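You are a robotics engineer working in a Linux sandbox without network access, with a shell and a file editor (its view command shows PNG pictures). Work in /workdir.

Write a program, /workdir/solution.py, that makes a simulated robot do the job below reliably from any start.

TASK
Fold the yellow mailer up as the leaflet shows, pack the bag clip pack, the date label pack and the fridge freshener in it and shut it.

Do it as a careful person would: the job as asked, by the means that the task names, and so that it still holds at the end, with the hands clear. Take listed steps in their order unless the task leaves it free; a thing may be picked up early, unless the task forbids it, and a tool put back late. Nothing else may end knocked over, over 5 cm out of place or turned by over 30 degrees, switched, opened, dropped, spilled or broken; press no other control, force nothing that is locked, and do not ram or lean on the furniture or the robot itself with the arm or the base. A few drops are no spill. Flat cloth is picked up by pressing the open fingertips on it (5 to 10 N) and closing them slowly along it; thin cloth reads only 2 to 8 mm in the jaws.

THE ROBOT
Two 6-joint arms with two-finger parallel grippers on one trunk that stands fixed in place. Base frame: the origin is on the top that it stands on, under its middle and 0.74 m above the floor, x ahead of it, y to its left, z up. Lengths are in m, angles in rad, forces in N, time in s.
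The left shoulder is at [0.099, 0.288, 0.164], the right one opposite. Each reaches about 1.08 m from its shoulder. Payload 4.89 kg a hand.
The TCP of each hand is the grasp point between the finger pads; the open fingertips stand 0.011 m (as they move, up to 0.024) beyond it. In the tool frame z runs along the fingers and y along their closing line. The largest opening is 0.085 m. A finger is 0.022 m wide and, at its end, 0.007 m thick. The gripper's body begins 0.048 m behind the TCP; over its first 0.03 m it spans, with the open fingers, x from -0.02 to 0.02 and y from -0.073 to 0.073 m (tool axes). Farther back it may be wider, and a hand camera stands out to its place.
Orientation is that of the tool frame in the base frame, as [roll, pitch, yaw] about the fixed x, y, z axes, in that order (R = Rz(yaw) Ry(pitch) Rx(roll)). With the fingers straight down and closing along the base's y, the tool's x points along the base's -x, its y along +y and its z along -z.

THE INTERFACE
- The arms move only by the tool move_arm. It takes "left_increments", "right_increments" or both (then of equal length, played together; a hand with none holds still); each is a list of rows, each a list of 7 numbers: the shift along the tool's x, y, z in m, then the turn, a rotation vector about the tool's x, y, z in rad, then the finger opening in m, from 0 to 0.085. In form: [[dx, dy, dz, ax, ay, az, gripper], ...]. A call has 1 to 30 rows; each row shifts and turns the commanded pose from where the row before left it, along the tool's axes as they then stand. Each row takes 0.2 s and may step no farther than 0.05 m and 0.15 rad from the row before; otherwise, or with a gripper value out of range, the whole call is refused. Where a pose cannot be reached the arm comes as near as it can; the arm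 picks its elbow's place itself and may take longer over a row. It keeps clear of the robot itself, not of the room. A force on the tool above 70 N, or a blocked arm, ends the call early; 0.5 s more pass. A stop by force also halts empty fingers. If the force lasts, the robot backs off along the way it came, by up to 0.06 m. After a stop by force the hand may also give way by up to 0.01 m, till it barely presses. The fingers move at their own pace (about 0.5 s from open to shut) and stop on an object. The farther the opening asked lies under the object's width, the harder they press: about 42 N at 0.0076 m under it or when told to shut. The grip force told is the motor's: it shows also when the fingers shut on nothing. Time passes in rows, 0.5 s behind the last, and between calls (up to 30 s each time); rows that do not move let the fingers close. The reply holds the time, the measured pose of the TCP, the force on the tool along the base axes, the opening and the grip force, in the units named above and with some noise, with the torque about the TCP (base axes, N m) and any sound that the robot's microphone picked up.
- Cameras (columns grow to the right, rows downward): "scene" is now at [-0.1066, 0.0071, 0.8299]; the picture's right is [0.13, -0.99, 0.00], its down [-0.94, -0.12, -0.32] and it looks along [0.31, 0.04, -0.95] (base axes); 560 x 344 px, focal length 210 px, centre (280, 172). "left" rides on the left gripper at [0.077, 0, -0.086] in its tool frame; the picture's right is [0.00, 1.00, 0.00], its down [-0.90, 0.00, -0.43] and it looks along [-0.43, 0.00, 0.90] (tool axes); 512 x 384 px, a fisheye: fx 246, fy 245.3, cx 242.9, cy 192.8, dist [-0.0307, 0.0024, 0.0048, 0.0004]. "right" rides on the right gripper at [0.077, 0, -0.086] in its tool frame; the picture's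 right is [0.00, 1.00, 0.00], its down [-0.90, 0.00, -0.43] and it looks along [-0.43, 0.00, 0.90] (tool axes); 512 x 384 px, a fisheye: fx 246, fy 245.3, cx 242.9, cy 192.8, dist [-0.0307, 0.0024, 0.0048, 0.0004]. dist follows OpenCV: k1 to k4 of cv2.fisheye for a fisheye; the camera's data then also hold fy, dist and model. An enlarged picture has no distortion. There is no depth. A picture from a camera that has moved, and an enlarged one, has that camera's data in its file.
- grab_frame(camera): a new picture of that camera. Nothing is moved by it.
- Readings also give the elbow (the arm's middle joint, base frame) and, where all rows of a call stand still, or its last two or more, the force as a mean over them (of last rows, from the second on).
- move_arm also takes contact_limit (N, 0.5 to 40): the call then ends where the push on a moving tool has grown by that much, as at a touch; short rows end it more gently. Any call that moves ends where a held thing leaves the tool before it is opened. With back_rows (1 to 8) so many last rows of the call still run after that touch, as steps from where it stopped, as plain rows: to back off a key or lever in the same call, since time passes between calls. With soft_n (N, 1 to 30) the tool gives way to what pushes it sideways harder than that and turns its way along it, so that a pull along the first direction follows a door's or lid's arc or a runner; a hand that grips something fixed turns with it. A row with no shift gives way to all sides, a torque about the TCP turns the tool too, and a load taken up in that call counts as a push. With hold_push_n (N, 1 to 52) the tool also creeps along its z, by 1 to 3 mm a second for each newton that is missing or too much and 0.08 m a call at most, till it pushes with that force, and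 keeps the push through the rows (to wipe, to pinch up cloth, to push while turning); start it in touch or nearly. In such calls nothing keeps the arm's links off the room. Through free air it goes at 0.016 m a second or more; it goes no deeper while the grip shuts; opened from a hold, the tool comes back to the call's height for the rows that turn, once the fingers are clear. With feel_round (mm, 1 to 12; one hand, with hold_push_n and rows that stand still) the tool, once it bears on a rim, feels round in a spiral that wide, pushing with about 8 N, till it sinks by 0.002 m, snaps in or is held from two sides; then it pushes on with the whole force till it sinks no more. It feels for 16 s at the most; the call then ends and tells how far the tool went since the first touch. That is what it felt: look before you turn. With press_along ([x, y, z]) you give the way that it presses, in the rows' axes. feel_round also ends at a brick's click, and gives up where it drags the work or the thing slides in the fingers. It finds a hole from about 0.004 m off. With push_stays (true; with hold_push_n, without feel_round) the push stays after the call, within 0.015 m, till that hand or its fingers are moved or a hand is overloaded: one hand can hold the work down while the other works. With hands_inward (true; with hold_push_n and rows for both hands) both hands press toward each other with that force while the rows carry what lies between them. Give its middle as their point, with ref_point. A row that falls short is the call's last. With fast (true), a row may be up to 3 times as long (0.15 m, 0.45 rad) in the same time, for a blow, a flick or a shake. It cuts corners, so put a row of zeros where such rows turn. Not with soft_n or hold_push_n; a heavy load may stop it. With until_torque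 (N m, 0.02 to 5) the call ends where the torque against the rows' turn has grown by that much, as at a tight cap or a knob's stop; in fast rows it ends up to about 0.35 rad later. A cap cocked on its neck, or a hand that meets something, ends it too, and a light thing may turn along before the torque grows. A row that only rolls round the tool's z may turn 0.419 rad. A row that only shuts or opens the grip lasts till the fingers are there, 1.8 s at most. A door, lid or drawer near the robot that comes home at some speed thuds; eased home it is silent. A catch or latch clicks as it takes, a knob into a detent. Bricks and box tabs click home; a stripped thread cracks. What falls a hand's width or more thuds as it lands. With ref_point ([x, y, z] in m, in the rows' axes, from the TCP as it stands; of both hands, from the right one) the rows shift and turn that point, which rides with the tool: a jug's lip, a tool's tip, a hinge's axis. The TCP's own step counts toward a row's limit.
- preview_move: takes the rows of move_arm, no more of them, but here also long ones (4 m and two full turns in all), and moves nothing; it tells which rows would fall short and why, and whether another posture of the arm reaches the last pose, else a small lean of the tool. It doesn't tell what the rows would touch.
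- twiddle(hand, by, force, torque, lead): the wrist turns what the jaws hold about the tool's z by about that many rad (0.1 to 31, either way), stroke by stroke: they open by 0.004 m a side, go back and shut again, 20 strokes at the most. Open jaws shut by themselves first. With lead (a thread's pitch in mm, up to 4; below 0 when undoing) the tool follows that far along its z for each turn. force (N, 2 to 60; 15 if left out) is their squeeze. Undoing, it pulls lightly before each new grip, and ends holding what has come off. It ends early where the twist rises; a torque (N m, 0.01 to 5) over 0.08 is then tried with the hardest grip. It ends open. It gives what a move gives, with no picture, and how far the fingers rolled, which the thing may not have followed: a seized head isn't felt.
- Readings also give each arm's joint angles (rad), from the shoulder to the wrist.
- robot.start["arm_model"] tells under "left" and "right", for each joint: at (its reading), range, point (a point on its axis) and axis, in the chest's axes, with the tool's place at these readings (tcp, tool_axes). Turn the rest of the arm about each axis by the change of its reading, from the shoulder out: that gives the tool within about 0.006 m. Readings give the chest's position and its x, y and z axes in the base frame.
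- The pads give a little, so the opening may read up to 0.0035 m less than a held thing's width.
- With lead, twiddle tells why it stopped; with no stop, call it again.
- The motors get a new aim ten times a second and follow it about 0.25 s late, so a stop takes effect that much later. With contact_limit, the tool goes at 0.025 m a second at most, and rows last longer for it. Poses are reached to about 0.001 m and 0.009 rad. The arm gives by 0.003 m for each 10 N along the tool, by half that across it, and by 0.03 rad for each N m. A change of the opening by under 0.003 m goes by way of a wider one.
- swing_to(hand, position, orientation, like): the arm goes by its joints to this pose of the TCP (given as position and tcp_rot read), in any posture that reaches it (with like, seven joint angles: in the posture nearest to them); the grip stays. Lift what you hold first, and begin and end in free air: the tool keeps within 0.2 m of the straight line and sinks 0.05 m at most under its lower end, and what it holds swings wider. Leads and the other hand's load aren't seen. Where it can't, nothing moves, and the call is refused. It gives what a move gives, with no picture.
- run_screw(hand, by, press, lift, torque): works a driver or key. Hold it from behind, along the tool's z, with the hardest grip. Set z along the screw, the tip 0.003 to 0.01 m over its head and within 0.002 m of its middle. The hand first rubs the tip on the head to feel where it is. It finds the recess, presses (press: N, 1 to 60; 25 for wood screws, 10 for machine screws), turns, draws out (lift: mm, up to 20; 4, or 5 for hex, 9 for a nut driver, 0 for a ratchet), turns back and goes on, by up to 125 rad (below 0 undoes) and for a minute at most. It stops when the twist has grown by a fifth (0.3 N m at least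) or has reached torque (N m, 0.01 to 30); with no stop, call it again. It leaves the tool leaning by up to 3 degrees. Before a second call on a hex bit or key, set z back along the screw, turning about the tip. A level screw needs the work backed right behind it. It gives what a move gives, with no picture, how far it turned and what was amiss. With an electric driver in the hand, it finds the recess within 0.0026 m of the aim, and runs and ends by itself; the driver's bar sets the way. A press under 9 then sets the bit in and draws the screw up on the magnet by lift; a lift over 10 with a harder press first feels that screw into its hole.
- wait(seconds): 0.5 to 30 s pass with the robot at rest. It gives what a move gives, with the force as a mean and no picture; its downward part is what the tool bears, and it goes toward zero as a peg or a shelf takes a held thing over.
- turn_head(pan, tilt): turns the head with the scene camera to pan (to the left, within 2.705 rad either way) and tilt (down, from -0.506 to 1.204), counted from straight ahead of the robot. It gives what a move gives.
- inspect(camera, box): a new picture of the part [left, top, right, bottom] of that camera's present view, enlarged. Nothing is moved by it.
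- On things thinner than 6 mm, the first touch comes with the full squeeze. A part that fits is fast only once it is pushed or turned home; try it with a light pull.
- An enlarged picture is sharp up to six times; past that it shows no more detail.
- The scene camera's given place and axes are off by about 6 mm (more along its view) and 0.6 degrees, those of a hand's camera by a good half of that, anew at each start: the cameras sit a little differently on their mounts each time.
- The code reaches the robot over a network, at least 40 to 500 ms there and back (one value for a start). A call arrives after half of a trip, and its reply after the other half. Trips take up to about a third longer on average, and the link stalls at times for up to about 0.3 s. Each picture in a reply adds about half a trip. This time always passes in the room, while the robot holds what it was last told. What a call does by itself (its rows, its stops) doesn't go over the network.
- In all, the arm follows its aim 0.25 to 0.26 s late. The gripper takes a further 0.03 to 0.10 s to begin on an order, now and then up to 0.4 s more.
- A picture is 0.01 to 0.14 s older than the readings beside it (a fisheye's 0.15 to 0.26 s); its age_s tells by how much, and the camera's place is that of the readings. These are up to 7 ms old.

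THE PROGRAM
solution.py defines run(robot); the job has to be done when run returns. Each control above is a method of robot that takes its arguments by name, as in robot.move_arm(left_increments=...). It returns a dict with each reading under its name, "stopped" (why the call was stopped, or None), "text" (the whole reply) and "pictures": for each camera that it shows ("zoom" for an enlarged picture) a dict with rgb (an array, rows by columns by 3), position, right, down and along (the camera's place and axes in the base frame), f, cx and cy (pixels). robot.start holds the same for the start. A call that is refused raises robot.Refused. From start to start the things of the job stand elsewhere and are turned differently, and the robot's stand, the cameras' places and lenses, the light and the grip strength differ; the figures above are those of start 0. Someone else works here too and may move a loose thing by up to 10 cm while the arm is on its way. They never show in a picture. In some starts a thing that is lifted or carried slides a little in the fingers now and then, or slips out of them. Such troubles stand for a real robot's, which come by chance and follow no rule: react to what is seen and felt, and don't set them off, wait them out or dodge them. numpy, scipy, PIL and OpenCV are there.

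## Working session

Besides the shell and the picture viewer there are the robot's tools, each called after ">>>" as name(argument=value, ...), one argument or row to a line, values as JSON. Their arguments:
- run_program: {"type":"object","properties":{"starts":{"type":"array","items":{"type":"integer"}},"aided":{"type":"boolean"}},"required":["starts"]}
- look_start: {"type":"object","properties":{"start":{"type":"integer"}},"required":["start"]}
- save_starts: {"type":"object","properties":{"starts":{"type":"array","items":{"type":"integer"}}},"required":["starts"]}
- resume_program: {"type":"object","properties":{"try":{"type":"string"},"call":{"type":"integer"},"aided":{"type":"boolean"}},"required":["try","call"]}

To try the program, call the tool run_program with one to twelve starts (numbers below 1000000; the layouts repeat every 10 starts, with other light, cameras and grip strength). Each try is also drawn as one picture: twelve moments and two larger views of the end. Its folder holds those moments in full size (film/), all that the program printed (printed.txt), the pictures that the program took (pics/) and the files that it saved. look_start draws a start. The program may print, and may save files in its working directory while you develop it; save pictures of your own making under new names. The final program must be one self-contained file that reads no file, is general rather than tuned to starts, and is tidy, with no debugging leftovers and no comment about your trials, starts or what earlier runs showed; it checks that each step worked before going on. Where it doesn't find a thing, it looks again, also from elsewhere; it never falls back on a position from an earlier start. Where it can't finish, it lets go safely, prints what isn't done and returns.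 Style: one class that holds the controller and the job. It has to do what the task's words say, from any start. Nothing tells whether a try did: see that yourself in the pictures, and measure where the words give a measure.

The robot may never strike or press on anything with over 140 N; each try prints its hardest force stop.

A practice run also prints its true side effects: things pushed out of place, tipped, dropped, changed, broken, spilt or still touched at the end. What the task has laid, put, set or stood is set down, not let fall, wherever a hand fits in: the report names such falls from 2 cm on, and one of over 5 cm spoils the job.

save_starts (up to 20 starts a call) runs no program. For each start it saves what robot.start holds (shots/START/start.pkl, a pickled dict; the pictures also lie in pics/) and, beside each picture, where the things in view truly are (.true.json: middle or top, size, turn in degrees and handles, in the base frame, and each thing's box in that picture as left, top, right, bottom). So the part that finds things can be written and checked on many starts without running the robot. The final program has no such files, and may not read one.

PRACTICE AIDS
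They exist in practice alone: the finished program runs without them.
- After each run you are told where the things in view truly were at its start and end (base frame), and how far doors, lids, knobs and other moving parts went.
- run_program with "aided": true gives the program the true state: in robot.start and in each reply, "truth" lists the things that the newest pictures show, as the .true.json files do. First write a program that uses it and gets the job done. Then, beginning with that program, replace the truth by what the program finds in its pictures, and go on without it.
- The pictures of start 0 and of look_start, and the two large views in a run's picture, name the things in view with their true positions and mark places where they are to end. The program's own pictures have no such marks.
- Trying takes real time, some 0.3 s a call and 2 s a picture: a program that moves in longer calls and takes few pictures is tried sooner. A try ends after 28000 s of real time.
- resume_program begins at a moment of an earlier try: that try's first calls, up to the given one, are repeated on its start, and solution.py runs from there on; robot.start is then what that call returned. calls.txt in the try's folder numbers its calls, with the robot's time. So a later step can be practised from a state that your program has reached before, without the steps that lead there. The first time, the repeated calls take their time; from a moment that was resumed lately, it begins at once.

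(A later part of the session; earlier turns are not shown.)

```bash
cd /workdir && wc -l src/*.py dev/dbg.py && cat src/00_head.py
```

```text
   266 src/00_head.py
   108 src/05_paths.py
   230 src/07_sight.py
   292 src/10_motion.py
   263 src/15_look.py
   268 src/20_packs.py
   218 src/30_fold.py
   231 src/40_sides.py
   105 src/50_lid.py
    45 src/60_job.py
   170 dev/dbg.py
  2196 total
"""Fold a roll-end mailer, pack three small packs in it and shut it, with two arms.

Hand poses are those of the shut fingertips. The mailer's own axes start in the middle of its
floor: x runs to its right side wall, y to its lid, z up. Angles of creases are in degrees.
The steps are written for a leaflet on the robot's right; with one on its left they are done mirrored.
"""
import copy
import re
from types import SimpleNamespace

import cv2
import numpy as np
from scipy.spatial import cKDTree
from scipy.spatial.transform import Rotation

HANDS = ("left", "right")
OTHER = {"left": "right", "right": "left"}
X, Y, UP = np.eye(3)
MIRROR = np.array([1, -1, 1])

# Gripper: the shut tips lie TIP beyond the TCP; PAD is half their size along the tool's x and y.
TIP = 0.0243
PAD = (0.011, 0.0075)
STIFFNESS = 3600.0
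SCOOP_OPENING = 0.05

# Right arm (the left one is its mirror image): shoulder, link lengths and joint ranges.
SHOULDER = np.array([0.06, -0.42, 0.164])
BASES = np.array([SHOULDER, SHOULDER * MIRROR])
UPPER, FORE, WRIST_1, WRIST_2, FLANGE = 0.425, 0.392, 0.134, 0.100, 0.242
JOINT_LOW = np.array([-2.967, -1.658, 0.25, -1.152, 0.30, -3.054])
JOINT_HIGH = np.array([2.967, 1.955, 2.862, 4.765, 2.84, 3.054])
LINK_RADII = np.array([0.065, 0.06, 0.05, 0.055, 0.038, 0.04, 0.04, 0.04, 0.04, 0.018, 0.012, 0.012, 0.022])
SELF_MARGIN = np.array([[0.04 if 5 <= j <= 7 and i <= 2 else 0.03 if j >= 8 and i <= 4 else -1.0
                         for j in range(13)] for i in range(13)])
OTHER_MARGIN = np.array([[0.03 if min(i, j) <= 2 else 0.02 if min(i, j) <= 4 else 0.008 for j in range(13)] for i in range(13)])
MAST = (np.array([[0, 0, 0.05], [-0.09, 0, 0.11], [0.0, 0, 0.12]]),
        np.array([[0, 0, 0.06], [0.045, 0, 0.11], [-0.13, 0, 0.8]]), np.array([0.05, 0.028, 0.024]))

# The blank: thickness, and the distances of its creases and edges from the middle of the floor.
CARD, DOUBLE_WALL = 0.003, 0.0098
HALF_X, HALF_Y, WALL = 0.103, 0.0565, 0.073
WALL_TOP, INNER, SIDE_END = 0.1762, 0.183, 0.2535
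EAR, EAR_END, WING, WING_END = 0.100, 0.151, 0.092, 0.155
LID, FLAP, FLAP_END = 0.1296, 0.2389, 0.305

# Card springs back by nearly half, so front and back wall are pushed through these angles to stay upright.
OVERFOLD = (128, 133, 138, 142, 146, 150, 153, 156, 158, 158)

# The packs: length, width and height.
PACKS = {"date label pack": (0.085, 0.050, 0.016), "fridge freshener": (0.075, 0.045, 0.017),
         "bag clip pack": (0.100, 0.045, 0.018)}

# What a pixel may show.
HIDDEN, GREY, TABLE, YELLOW, WHITE, RED, GREEN, BLUE = range(8)
PACK_COLOURS = {"date label pack": BLUE, "fridge freshener": GREEN, "bag clip pack": RED}
LEAFLET_LEAN = 30

# Places (x, y, turn) of the mailer at which both arms can do the steps, with its lid away from the robot.
FOR_WALLS, FOR_RIGHT, FOR_LEFT, FOR_LID = np.array([(0.195, 0.152, -90), (0.275, 0.145, -90), (0.275, -0.145, -90), (0.235, 0, -90)])


def blank_panels():
    """Name: (parent, point of its crease, way from the crease into the panel, outline lying flat)."""
    def strip(x0, x1, y0, y1):
        return [(x0, y0), (x1, y0), (x1, y1), (x0, y1)]

    corner = [(0.065 + 0.022 * np.cos(a), FLAP_END - 0.022 + 0.022 * np.sin(a)) for a in np.radians([0, 30, 60, 90])]
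    panels = {
        "floor": (None, None, None, strip(-HALF_X, HALF_X, -HALF_Y, HALF_Y)),
        "front": ("floor", (0, -HALF_Y), (0, -1), strip(-EAR, EAR, -LID, -HALF_Y)),
        "back": ("floor", (0, HALF_Y), (0, 1), strip(-EAR, EAR, HALF_Y, LID)),
        "lid": ("back", (0, LID), (0, 1), strip(-WING, WING, LID, FLAP)),
        "flap": ("lid", (0, FLAP), (0, 1),
                 [(0.087, FLAP)] + corner + [(-x, y) for x, y in corner[::-1]] + [(-0.087, FLAP)]),
    }
    ear = [(EAR, 0.0595), (EAR_END, 0.0595), (EAR_END, 0.111), (0.127, 0.125), (EAR, 0.127)]
    wing = [(WING, 0.131), (0.112, 0.138), (0.135, 0.155), (WING_END, 0.179), (WING_END, 0.209), (WING, 0.231)]
    inner = [(INNER, -0.0535), (SIDE_END, -0.051), (SIDE_END, 0.051), (INNER, 0.0535)]
    for side in (1, -1):
        for name, parent, crease, outline in (
                ("outer", "floor", HALF_X, strip(HALF_X, WALL_TOP, -0.058, 0.058)),
                ("top", ("outer", side), WALL_TOP, strip(WALL_TOP, INNER, -0.0535, 0.0535)),
                ("inner", ("top", side), INNER, inner),
                ("front ear", "front", EAR, [(x, -y) for x, y in ear]),
                ("back ear", "back", EAR, ear),
                ("wing", "lid", WING, wing)):
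            panels[name, side] = (parent, (side * crease, 0), (side, 0), [(side * x, y) for x, y in outline])
    return panels


PANELS = blank_panels()


class Failed(Exception):
    """A step that did not work."""


def unit(v):
    v = np.asarray(v, float)
    return v / np.linalg.norm(v)


def cross(a, b):
    return np.array([a[1] * b[2] - a[2] * b[1], a[2] * b[0] - a[0] * b[2], a[0] * b[1] - a[1] * b[0]])


def turn(axis, degrees):
    return Rotation.from_rotvec(np.radians(degrees) * np.asarray(axis, float)).as_matrix()


def heading(degrees):
    return np.array([np.cos(np.radians(degrees)), np.sin(np.radians(degrees)), 0.0])


def axes(z, x):
    """Tool axes from the way of the fingers and, roughly, the side that the camera is on."""
    z = unit(z)
    x = unit(np.asarray(x, float) - z * np.dot(x, z))
    return np.column_stack([x, cross(z, x), z])


def leaning(toward, degrees, camera):
    """Fingers down and the camera on one side; then the hand leans over toward another."""
    return turn(unit(cross(UP, toward)), degrees) @ axes(-UP, camera)


def tip_on(point, normal, tool):
    """Where the shut tips are when their edge or corner touches a face at this point."""
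    return point + sum(half * np.tanh(8 * normal @ tool[:, i]) * tool[:, i] for i, half in enumerate(PAD))


def tips_short(opening):
    """How far the tips stand back from their shut place as the jaws open."""
    return 0.0567 - np.sqrt(0.057 ** 2 - (opening / 2 - 0.006) ** 2)


def joints_for(hand, tip, tool):
    """The six joint angles for a pose, elbow up, or None."""
    mirror = MIRROR if hand == "left" else 1
    z, x = tool[:, 2] * mirror, tool[:, 0] * mirror
    wrist = tip * mirror - (FLANGE + TIP) * z - SHOULDER
    radius = np.hypot(wrist[0], wrist[1])
    if radius <= WRIST_1 + 0.01:
        return None
    pan = (np.arctan2(wrist[1], wrist[0]) - np.arcsin(WRIST_1 / radius) + np.pi) % (2 * np.pi) - np.pi
    out = np.array([np.cos(pan), np.sin(pan), 0])
    normal = cross(UP, out)
    link = unit(cross(z, normal) + 1e-9)
    end = wrist - WRIST_2 * link
    reach, height = end @ out, end[2]
    bend = (reach ** 2 + height ** 2 - UPPER ** 2 - FORE ** 2) / (2 * UPPER * FORE)
    if abs(bend) >= 1:
        return None
    elbow = np.arccos(bend)
    lift = np.arctan2(reach, height) - np.arctan2(FORE * np.sin(elbow), UPPER + FORE * bend)
    first = JOINT_LOW[3] - 0.18
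    pitch = (lift + elbow + np.pi / 2 - np.arctan2(link @ out, link[2]) - first) % (2 * np.pi) + first
    return np.array([pan, lift, elbow, pitch, np.arccos(np.clip(z @ normal, -1, 1)),
                     np.arctan2(-x @ cross(z, link), -x @ link)])


def arm_at(hand, q, opening=0.0, loaded=False):
    """The pose of the tips at these joint angles, and the arm as capsules (ends, ends, radii)."""
    out = np.array([np.cos(q[0]), np.sin(q[0]), 0])
    n = cross(UP, out)
    upper, fore, link = (np.sin(a) * out + np.cos(a) * UP for a in (q[1], q[1] + q[2], q[1] + q[2] - q[3] + np.pi / 2))
    elbow = SHOULDER + UPPER * upper
    joint = elbow + FORE * fore
    wrist = joint + WRIST_1 * n + WRIST_2 * link
    z = np.sin(q[4]) * cross(n, link) + np.cos(q[4]) * n
    x = -np.cos(q[5]) * link - np.sin(q[5]) * cross(z, link)
    y, tcp, half = cross(z, x), wrist + FLANGE * z, opening / 2
    knuckle = (0.05 + 0.3 * half) * y
    ends = np.array([
        (SHOULDER - 0.164 * UP, SHOULDER + 0.02 * UP), (SHOULDER + 0.038 * n, SHOULDER + 0.158 * n),
        (SHOULDER + 0.138 * n, SHOULDER + 0.138 * n + 0.4 * upper), (elbow + 0.027 * n, elbow + 0.147 * n),
        (elbow + 0.007 * n, joint + 0.007 * n), (joint - 0.006 * n, joint + 0.134 * n),
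        (wrist - 0.12 * link, wrist), (wrist - 0.02 * z, wrist + 0.07 * z), (wrist + 0.07 * z, tcp - 0.09 * z),
        (tcp - 0.07 * z - knuckle, tcp - 0.07 * z + knuckle),
        (tcp + 0.012 * z + (half + 0.002) * y, tcp - 0.035 * z + (half + 0.018) * y),
        (tcp + 0.012 * z - (half + 0.002) * y, tcp - 0.035 * z - (half + 0.018) * y),
        (tcp - 0.10 * z + 0.04 * x, tcp - 0.10 * z + 0.08 * x)])
    if loaded:
        ends[10:12] = [(edge - 0.045 * x, edge + 0.045 * x) for edge in ends[10:12, 0]]
    mirror = MIRROR if hand == "left" else 1
    ends, z, x = ends * mirror, z * mirror, x * mirror
    return tcp * mirror + TIP * z, np.column_stack([x, cross(z, x), z]), (ends[:, 0], ends[:, 1], LINK_RADII)


def joint_distance(a, b):
    return np.linalg.norm((a - b) * (0.6, 0.6, 0.5, 0.3, 0.25, 0.1))


def way_length(way):
    return sum(joint_distance(a, b) for a, b in zip(way, way[1:]))


def capsule_gaps(one, two):
    u, v = (one[1] - one[0])[:, None], (two[1] - two[0])[None]
    w = one[0][:, None] - two[0][None]
    uu, vv, uv, uw, vw = ((a * b).sum(-1) for a, b in ((u, u), (v, v), (u, v), (u, w), (v, w)))
    s = np.clip((uv * vw - uw * vv) / np.maximum(uu * vv - uv * uv, 1e-12), 0, 1)
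    t = np.clip((uv * s + vw) / vv, 0, 1)
    s = np.clip((uv * t - uw) / uu, 0, 1)
    return np.linalg.norm(w + u * s[..., None] - v * t[..., None], axis=-1) - one[2][:, None] - two[2][None]


def point_gap(capsules, points):
    start, end, radius = capsules
    way = end - start
    length = (way * way).sum(1)
    along = points @ way.T - (start * way).sum(1)
    share = np.clip(along / length, 0, 1)
    square = (points ** 2).sum(1)[:, None] - 2 * points @ start.T + (start ** 2).sum(1) - share * (2 * along - share * length)
    return (np.sqrt(np.maximum(square.min(0), 0)) - radius).min()


def panel_frames(place, creases):
    """For each panel the turn and shift that take it from the flat blank's middle plane to the base frame."""
    frames = {"floor": (turn(UP, place[2]), np.array([place[0], place[1], CARD / 2]))}
    for name, (parent, point, way, _) in list(PANELS.items())[1:]:
        rotation, shift = frames[parent]
        point, fold = np.array([*point, 0.0]), turn((way[1], -way[0], 0), creases[name])
        frames[name] = (rotation @ fold, shift + rotation @ (point - fold @ point))
    return frames


def outline_points(outline, step):
    corners = np.array(outline, float)
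    return np.concatenate([np.linspace(a, b, int(np.linalg.norm(b - a) / step) + 1, endpoint=False)
                           for a, b in zip(corners, np.roll(corners, -1, 0))])


def panel_points(outline):
    rim = outline_points(outline, 0.014)
    middle = rim.mean(0)
    flat = np.concatenate([rim, middle + 0.6 * (rim[::2] - middle), middle + 0.25 * (rim[::5] - middle)])
    return np.column_stack([flat, np.zeros(len(flat))])


PANEL_POINTS = {name: panel_points(panel[3]) for name, panel in PANELS.items()}
FLAT = dict.fromkeys(list(PANELS)[1:], 0.0)
FLAT_POINTS = np.concatenate(list(PANEL_POINTS.values()))


def placed(points, place):
    return points @ turn(UP, place[2]).T + (place[0], place[1], 0)


def nearest(one, two):
    """The least distance, seen from above, between two sets of points."""
    return cKDTree(two[:, :2]).query(one[:, :2])[0].min() if len(two) else 1.0


def pack_points(name, place):
    length, width, height = PACKS[name]
    grid = np.meshgrid(np.linspace(-length, length, 6) / 2, np.linspace(-width, width, 3) / 2, [height])
    return placed(np.reshape(grid, (3, -1)).T, place)


def route_between(*places):
    """Places of the mailer in small steps from one to the next."""
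    legs = [np.linspace(a, b, int(np.abs((b - a) / (0.012, 0.012, 4)).max()) + 1, endpoint=False)
            for a, b in zip(places, places[1:])]
    return np.concatenate(legs + [places[-1:]])
```

```bash
cd /workdir && cat src/10_motion.py
```

```text
class MailerJob:
    """The controller of both arms, and the job."""

    def __init__(self, robot):
        self.robot = robot
        self.mirrored = False
        self.begin(robot.start)
        self.random = np.random.default_rng(0)
        self.place = np.zeros(3)
        self.creases = dict(FLAT)
        self.packs = {}
        self.carried = self.taken = None
        self.clicks = 0
        self.dead_ends = []
        self.room = np.zeros((0, 3))
        self.table = (-0.2, 0.6, -0.8, 0.8)
        self.walls = (-1.0, 2.0)
        self.packed = []
        self.locked = []
        self.loose = ()
        self.calibrated = False
        self.overview = None
        self.mounts = {camera: np.zeros(6) for camera in ("scene", *HANDS)}
        self.mount_doubts = {"scene": np.array([0.006, 0.006, 0.012, 0.6, 0.6, 0.6]),
                             **dict.fromkeys(HANDS, np.repeat([0.0035, 0.35], 3))}

    @staticmethod
    def expect(condition, trouble):
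        if not condition:
            raise Failed(trouble)

    # ---- The robot, seen directly or in the mirror ----

    def begin(self, reply):
        self.read(reply)
        self.aim = {hand: self.measured(hand) for hand in HANDS}
        self.opening = {hand: min(0.085, self.reply[hand + "_gripper_width"]) for hand in HANDS}

    def real(self, name):
        """The robot's own name for a hand or a camera."""
        return OTHER.get(name, name) if self.mirrored else name

    def read(self, reply):
        self.reply = dict(reply)
        for hand in HANDS:
            for name, signs in (("position", MIRROR), ("tcp_rot", -MIRROR), ("wrist_force", MIRROR), ("gripper_width", 1), ("joint angles", 1)):
                self.reply[f"{hand}_{name}"] = np.multiply(reply[f"{self.real(hand)}_{name}"], signs if self.mirrored else 1)

    def send(self, rows, options):
        signs = MIRROR if self.mirrored else np.ones(3)
        given = {self.real(hand) + "_increments": (own * np.r_[signs, signs * signs[1], 1]).tolist() for hand, own in rows.items()}
        given.update({name: (value * signs).tolist() if name == "press_along" else value for name, value in options.items()})
        self.read(self.robot.move_arm(**given))

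    def picture(self, camera, box):
        if box is None:
            picture = self.robot.grab_frame(camera=self.real(camera))["pictures"][self.real(camera)]
        else:
            picture = self.robot.inspect(camera=self.real(camera), box=box)["pictures"]["zoom"]
        return {**picture, **{name: picture[name] * MIRROR for name in ("position", "right", "down", "along") if self.mirrored}}

    # ---- Moving ----

    def measured(self, hand):
        tool = Rotation.from_euler("xyz", self.reply[hand + "_tcp_rot"]).as_matrix()
        return np.array(self.reply[hand + "_position"]) + TIP * tool[:, 2], tool

    def force(self, hand):
        return np.array(self.reply[hand + "_wrist_force"])

    def pinches(self, hand):
        """Whether the hand holds a finished side wall."""
        return (1 if hand == "right" else -1) in self.locked and self.opening[hand] == 0 and 0.007 < self.reply[hand + "_gripper_width"] < 0.013

    def at(self, tip, tool, opening=0.0):
        """A pose given in the mailer's axes, in the base frame."""
        rotation = turn(UP, self.place[2])
        return rotation @ tip + (self.place[0], self.place[1], 0), rotation @ tool, opening

    def rows(self, hand, poses, step):
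        """The rows of move_arm that lead through these poses, each with the number of the pose that it leads to."""
        (tip, tool), rows = self.aim[hand], []
        for number, (goal, goal_tool, opening) in enumerate(poses):
            spin = Rotation.from_matrix(tool.T @ goal_tool).as_rotvec()
            count = int(max(np.linalg.norm(goal - tip) / step, np.linalg.norm(spin) / 0.145)) + 1
            shift, roll = (goal - tip) / count, Rotation.from_rotvec(spin / count).as_matrix()
            for _ in range(count):
                rows.append([*(tool.T @ shift + TIP * (UP - roll[:, 2])), *(spin / count), opening, number])
                tool = tool @ roll
            tip, tool = goal, goal_tool
        return rows

    def move(self, paths, step=0.045, goes_on=3, **options):
        """Lead one hand or both through their poses. Returns why the move ended early, if it did."""
        rows = {hand: self.rows(hand, poses, step) for hand, poses in paths.items()}
        pressing = {hand: self.force(hand)[2] for hand in HANDS if hand not in paths and self.force(hand)[2] > 15}
        count = max(len(own) for own in rows.values())
        for own in rows.values():
            own += [[0.0] * 6 + own[-1][6:]] * (count - len(own))
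        trouble, first = None, 0
        for first in range(0, count, 30):
            self.send({hand: np.array(own[first:first + 30])[:, :7] for hand, own in rows.items()}, options)
            self.clicks += self.reply["text"].partition("heard:")[2].partition("\n")[0].count("click")
            trouble = self.reply["stopped"] or ("out of reach" if "out of reach" in self.reply["text"] else None)
            if trouble:
                break
        for hand, poses in paths.items():
            self.aim[hand], self.opening[hand] = poses[-1][:2], poses[-1][2]
            if trouble or "hold_push_n" in options or np.linalg.norm(self.force(hand)) < 1.8:
                self.take_aim(hand)
        if trouble and len(paths) == 1:
            self.take_aim(OTHER[hand])
        if trouble and "held thing left" in trouble and goes_on and not self.carried:
            # Card that springs off the fingers stops the arms as a lost load would.
            row = min(count - 1, first + int(re.search(r"row (\d+)", trouble + " row 1")[1]) - 1)
            for hand, newtons in pressing.items():
                self.bear_down(hand, newtons)
            return self.move({hand: poses[rows[hand][row][7]:] for hand, poses in paths.items()}, step, goes_on - 1, **options)
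        if not trouble and not options and goes_on and max(np.linalg.norm(self.aim[hand][0] - poses[-1][0]) for hand, poses in paths.items()) > 0.004:
            return self.move({hand: poses[-1:] for hand, poses in paths.items()}, step, 0)
        return trouble

    def take_aim(self, hand):
        """Work out where the arm is told to be from where it is and what it bears."""
        (tip, tool), force = self.measured(hand), self.force(hand)
        if np.linalg.norm(force) > 2.5:
            tip = tip - 0.00015 * (force + tool[:, 2] * (force @ tool[:, 2]))
        self.aim[hand] = (tip, tool)

    def go_both(self, paths, **options):
        trouble = self.move(paths, **options)
        if trouble:
            raise Failed(f"a move was stopped: {trouble}")

    def go(self, hand, *poses, **options):
        self.go_both({hand: poses}, **options)

    def shifted(self, hand, shift, opening=None):
        tip, tool = self.aim[hand]
        return tip + shift, tool, self.opening[hand] if opening is None else opening

    # ---- Finding a free way ----

    def obstacles(self, lowest=0.006, packs=True):
        """Points on the mailer where it is higher than lowest, on the packs and on the fixed things."""
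        points = np.concatenate([PANEL_POINTS[name] @ rotation.T + shift
                                 for name, (rotation, shift) in panel_frames(self.place, self.creases).items()])
        lying = [pack_points(*pack) for pack in self.packs.items() if packs]
        return np.concatenate([points[points[:, 2] > lowest], self.room, *lying, [[0, 0, 0]]])

    def arm(self, hand, pose=None):
        """The capsules of an arm, at a pose or where it is now."""
        if pose is None:
            return arm_at(hand, np.delete(self.reply[hand + "_joint angles"], 2), self.opening[hand])[2]
        return arm_at(hand, joints_for(hand, *pose[:2]), pose[2])[2]

    def clearances(self, hand, q, opening, other, points):
        """Room to spare: in the joints, to the arm itself, the mast, the other arm, the things and the table."""
        if q is None:
            return np.full(6, -1.0)
        arm = arm_at(hand, q, opening, self.carried == hand)[2]
        moving = (arm[0][1:], arm[1][1:], arm[2][1:] - 0.012 * (np.arange(12) == 0))
        reach = UPPER * np.sin(q[1]) + FORE * np.sin(q[1] + q[2]) + WRIST_2 * np.cos(q[1] + q[2] - q[3])
        ahead = np.array(moving[:2])[..., 0]
        to_walls = (np.minimum(ahead - self.walls[0], self.walls[1] - ahead) - moving[2]).min()
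        return np.array([min(0.2 * (np.minimum(q - JOINT_LOW, JOINT_HIGH - q).min() - 0.05), reach - 0.09),
                         (capsule_gaps(arm, arm) - SELF_MARGIN).min(), capsule_gaps(arm, MAST).min(),
                         (capsule_gaps(arm, other) - OTHER_MARGIN).min(), min(point_gap(moving, points), to_walls),
                         (np.minimum(moving[0][:, 2], moving[1][:, 2]) - moving[2]).min()])

    def room_for(self, hand, poses, other=None):
        """The least room that an arm has on these poses, not counting the mailer and the packs."""
        other = other or self.arm(OTHER[hand])
        points = np.concatenate([self.room, [[0, 0, 0]]])
        joints = [joints_for(hand, tip, tool) for tip, tool, _ in poses]
        if any(q is None for q in joints) or np.abs(np.diff(joints + joints[-1:], axis=0)).max() > 2.5:
            return -1.0
        return min(self.clearances(hand, q, pose[2], other, points)[:5].min() for q, pose in zip(joints, poses))

    def plan(self, hand, pose):
        """Joint angles that lead to a pose without touching anything."""
        start, goal = joints_for(hand, *self.aim[hand]), joints_for(hand, *pose[:2])
        if start is None or goal is None:
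            raise Failed(f"the {self.real(hand)} hand cannot reach its place")
        scene = (max(pose[2], self.opening[hand]), self.arm(OTHER[hand]), self.obstacles())
        wanted = np.array([0.0, 0.006, 0.012, 0.03, 0.025, 0.035])
        ends = [(q, np.minimum(self.clearances(hand, q, *scene) - 0.002, wanted)) for q in (start, goal)]
        known = {}

        def free(q):
            needed = np.min([least + 0.12 * max(0, joint_distance(q, end) - 0.03) for end, least in ends] + [wanted], axis=0)
            return np.all(self.clearances(hand, q, *scene) >= needed)

        def joined(a, b):
            key, count = (*a, *b), int(joint_distance(a, b) / 0.015) + 1
            if key not in known:
                known[key] = free(b) and all(free(a + (b - a) * (i + 1) / count) for i in self.random.permutation(count - 1))
            return known[key]

        def raised(q, height, upright):
            tip, tool, _ = arm_at(hand, q)
            if upright:
                tip, tool = tip - 0.1 * tool[:, 2] * (1, 1, 0), axes(-UP, tool[:, 0] - tool[2, 0] * np.sign(tool[2, 2]) * tool[:, 2])
            higher = joints_for(hand, np.array([tip[0], tip[1], max(height, tip[2])]), tool)
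            return q if higher is None or abs(higher[5] - q[5]) > 1.5 else higher

        over = [[start, raised(start, height, first), raised(goal, height, second), goal]
                for height in (0.12, 0.2, 0.3, 0.38) for first in (False, True) for second in (False, True)]
        for x, y, z in ((0.30, 0.22, 0.33), (0.36, 0.33, 0.33)):
            aside = joints_for(hand, np.array([x, y if hand == "left" else -y, z]), axes(-UP, -X))
            aside[5] = (start[5] + goal[5]) / 2
            over += [[start, raised(start, first, False), aside, raised(goal, second, False), goal]
                     for first in (0.12, 0.25) for second in (0.12, 0.25)]
        for radius, z in ((0.29, 0.2), (0.25, 0.42)):
            drawn_in = joints_for("right", SHOULDER * (1, 1, 0) + (radius, 0, z), axes(-UP, -X))
            over += [[start, raised(start, height, False), *[np.r_[q[0], drawn_in[1:5], q[5]] for q in (start, goal)],
                      raised(goal, height, False), goal] for height in (0.12, 0.25)]
        for way in [[start, goal]] + sorted(over, key=way_length):
            if all(joined(a, b) for a, b in zip(way, way[1:])):
                return self.shortened(way, joined)
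        ways = [way for way in (self.search(hand, start, goal, joined) for _ in range(3)) if way]
        if not ways:
            self.dead_ends.append((hand, pose[0]))
            raise Failed(f"there is no free way for the {self.real(hand)} hand")
        return min((self.shortened(way, joined) for way in ways), key=way_length)

    def search(self, hand, start, goal, joined):
        """Grow two trees of free ways till they meet."""
        trees = [[[start]], [[goal]]]
        for attempt in range(300):
            own, other = trees[attempt % 2], trees[1 - attempt % 2]
            kind, near = self.random.random(), own[self.random.integers(len(own))][-1]
            if kind < 0.3:
                sample = joints_for(hand, self.random.uniform((0.2, -0.5, 0.15), (0.45, 0.5, 0.5)), axes(-UP, -X))
                if sample is not None:
                    sample[5] = start[5] + (goal[5] - start[5]) * self.random.random()
            elif kind < 0.7:
                tip, tool, _ = arm_at(hand, near)
                sample = joints_for(hand, tip + self.random.normal((0, 0, 0.08), 0.05), tool)
            else:
                sample = start + (goal - start) * self.random.random(6) + self.random.normal(0, 0.4, 6)
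            if sample is None:
                continue
            branch = min(own, key=lambda way: joint_distance(way[-1], sample))
            if joined(branch[-1], sample):
                own.append(branch + [sample])
                for twig in sorted(other, key=lambda way: joint_distance(way[-1], sample))[:2]:
                    if joined(sample, twig[-1]):
                        return (own[-1] + twig[::-1])[::-1 if attempt % 2 else 1]
        return None

    def shortened(self, way, joined):
        for _ in range(20 * (len(way) > 2)):
            i, j = sorted(self.random.integers(len(way) - 1, size=2))
            a, b = (way[k] + (way[k + 1] - way[k]) * self.random.random() for k in (i, j))
            if i < j and joined(a, b):
                way = way[:i + 1] + [a, b] + way[j + 1:]
        return way

    def travel(self, hand, pose):
        """Go to a pose through free air, and ease into it."""
        way = self.plan(hand, pose)
        dense = np.concatenate([np.linspace(a, b, int(np.abs(b - a).max() / 0.02) + 1, endpoint=False)
                                for a, b in zip(way, way[1:])] + [way[-1:]])
        places = [arm_at(hand, q)[:2] for q in dense]
        cost = np.cumsum([0] + [max(np.linalg.norm(b[0] - a[0]) / 0.036,
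                                    Rotation.from_matrix(a[1].T @ b[1]).magnitude() / 0.115)
                                for a, b in zip(places, places[1:])])
        marks = [*np.arange(0.5, cost[-1] - 0.9, 1.0), max(0, cost[-1] - 0.6), max(0, cost[-1] - 0.15)]
        poses = [(*places[i], pose[2]) for i in np.searchsorted(cost, marks)]
        self.go(hand, *poses, pose, pose)

    def make_way(self, hand, wait=None):
        """Send the other hand to where it waits."""
        wait = wait or self.rest_poses(OTHER[hand])[0]
        if np.linalg.norm(wait[0] - self.aim[OTHER[hand]][0]) > 0.02:
            if capsule_gaps(self.arm(OTHER[hand], wait), self.arm(hand)).min() < 0.03:
                self.travel(hand, self.rest_poses(hand)[0])
            self.travel(OTHER[hand], wait)

    def approach(self, poses):
        """Bring both hands to their poses, the one first whose place is free."""
        def gap(hand):
            return capsule_gaps(self.arm(hand, poses[hand]), self.arm(OTHER[hand])).min()

        first = max(HANDS, key=gap)
        if gap(first) < 0.03:
            self.make_way(first)
        for hand in (first, OTHER[first]):
            self.travel(hand, poses[hand])
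```

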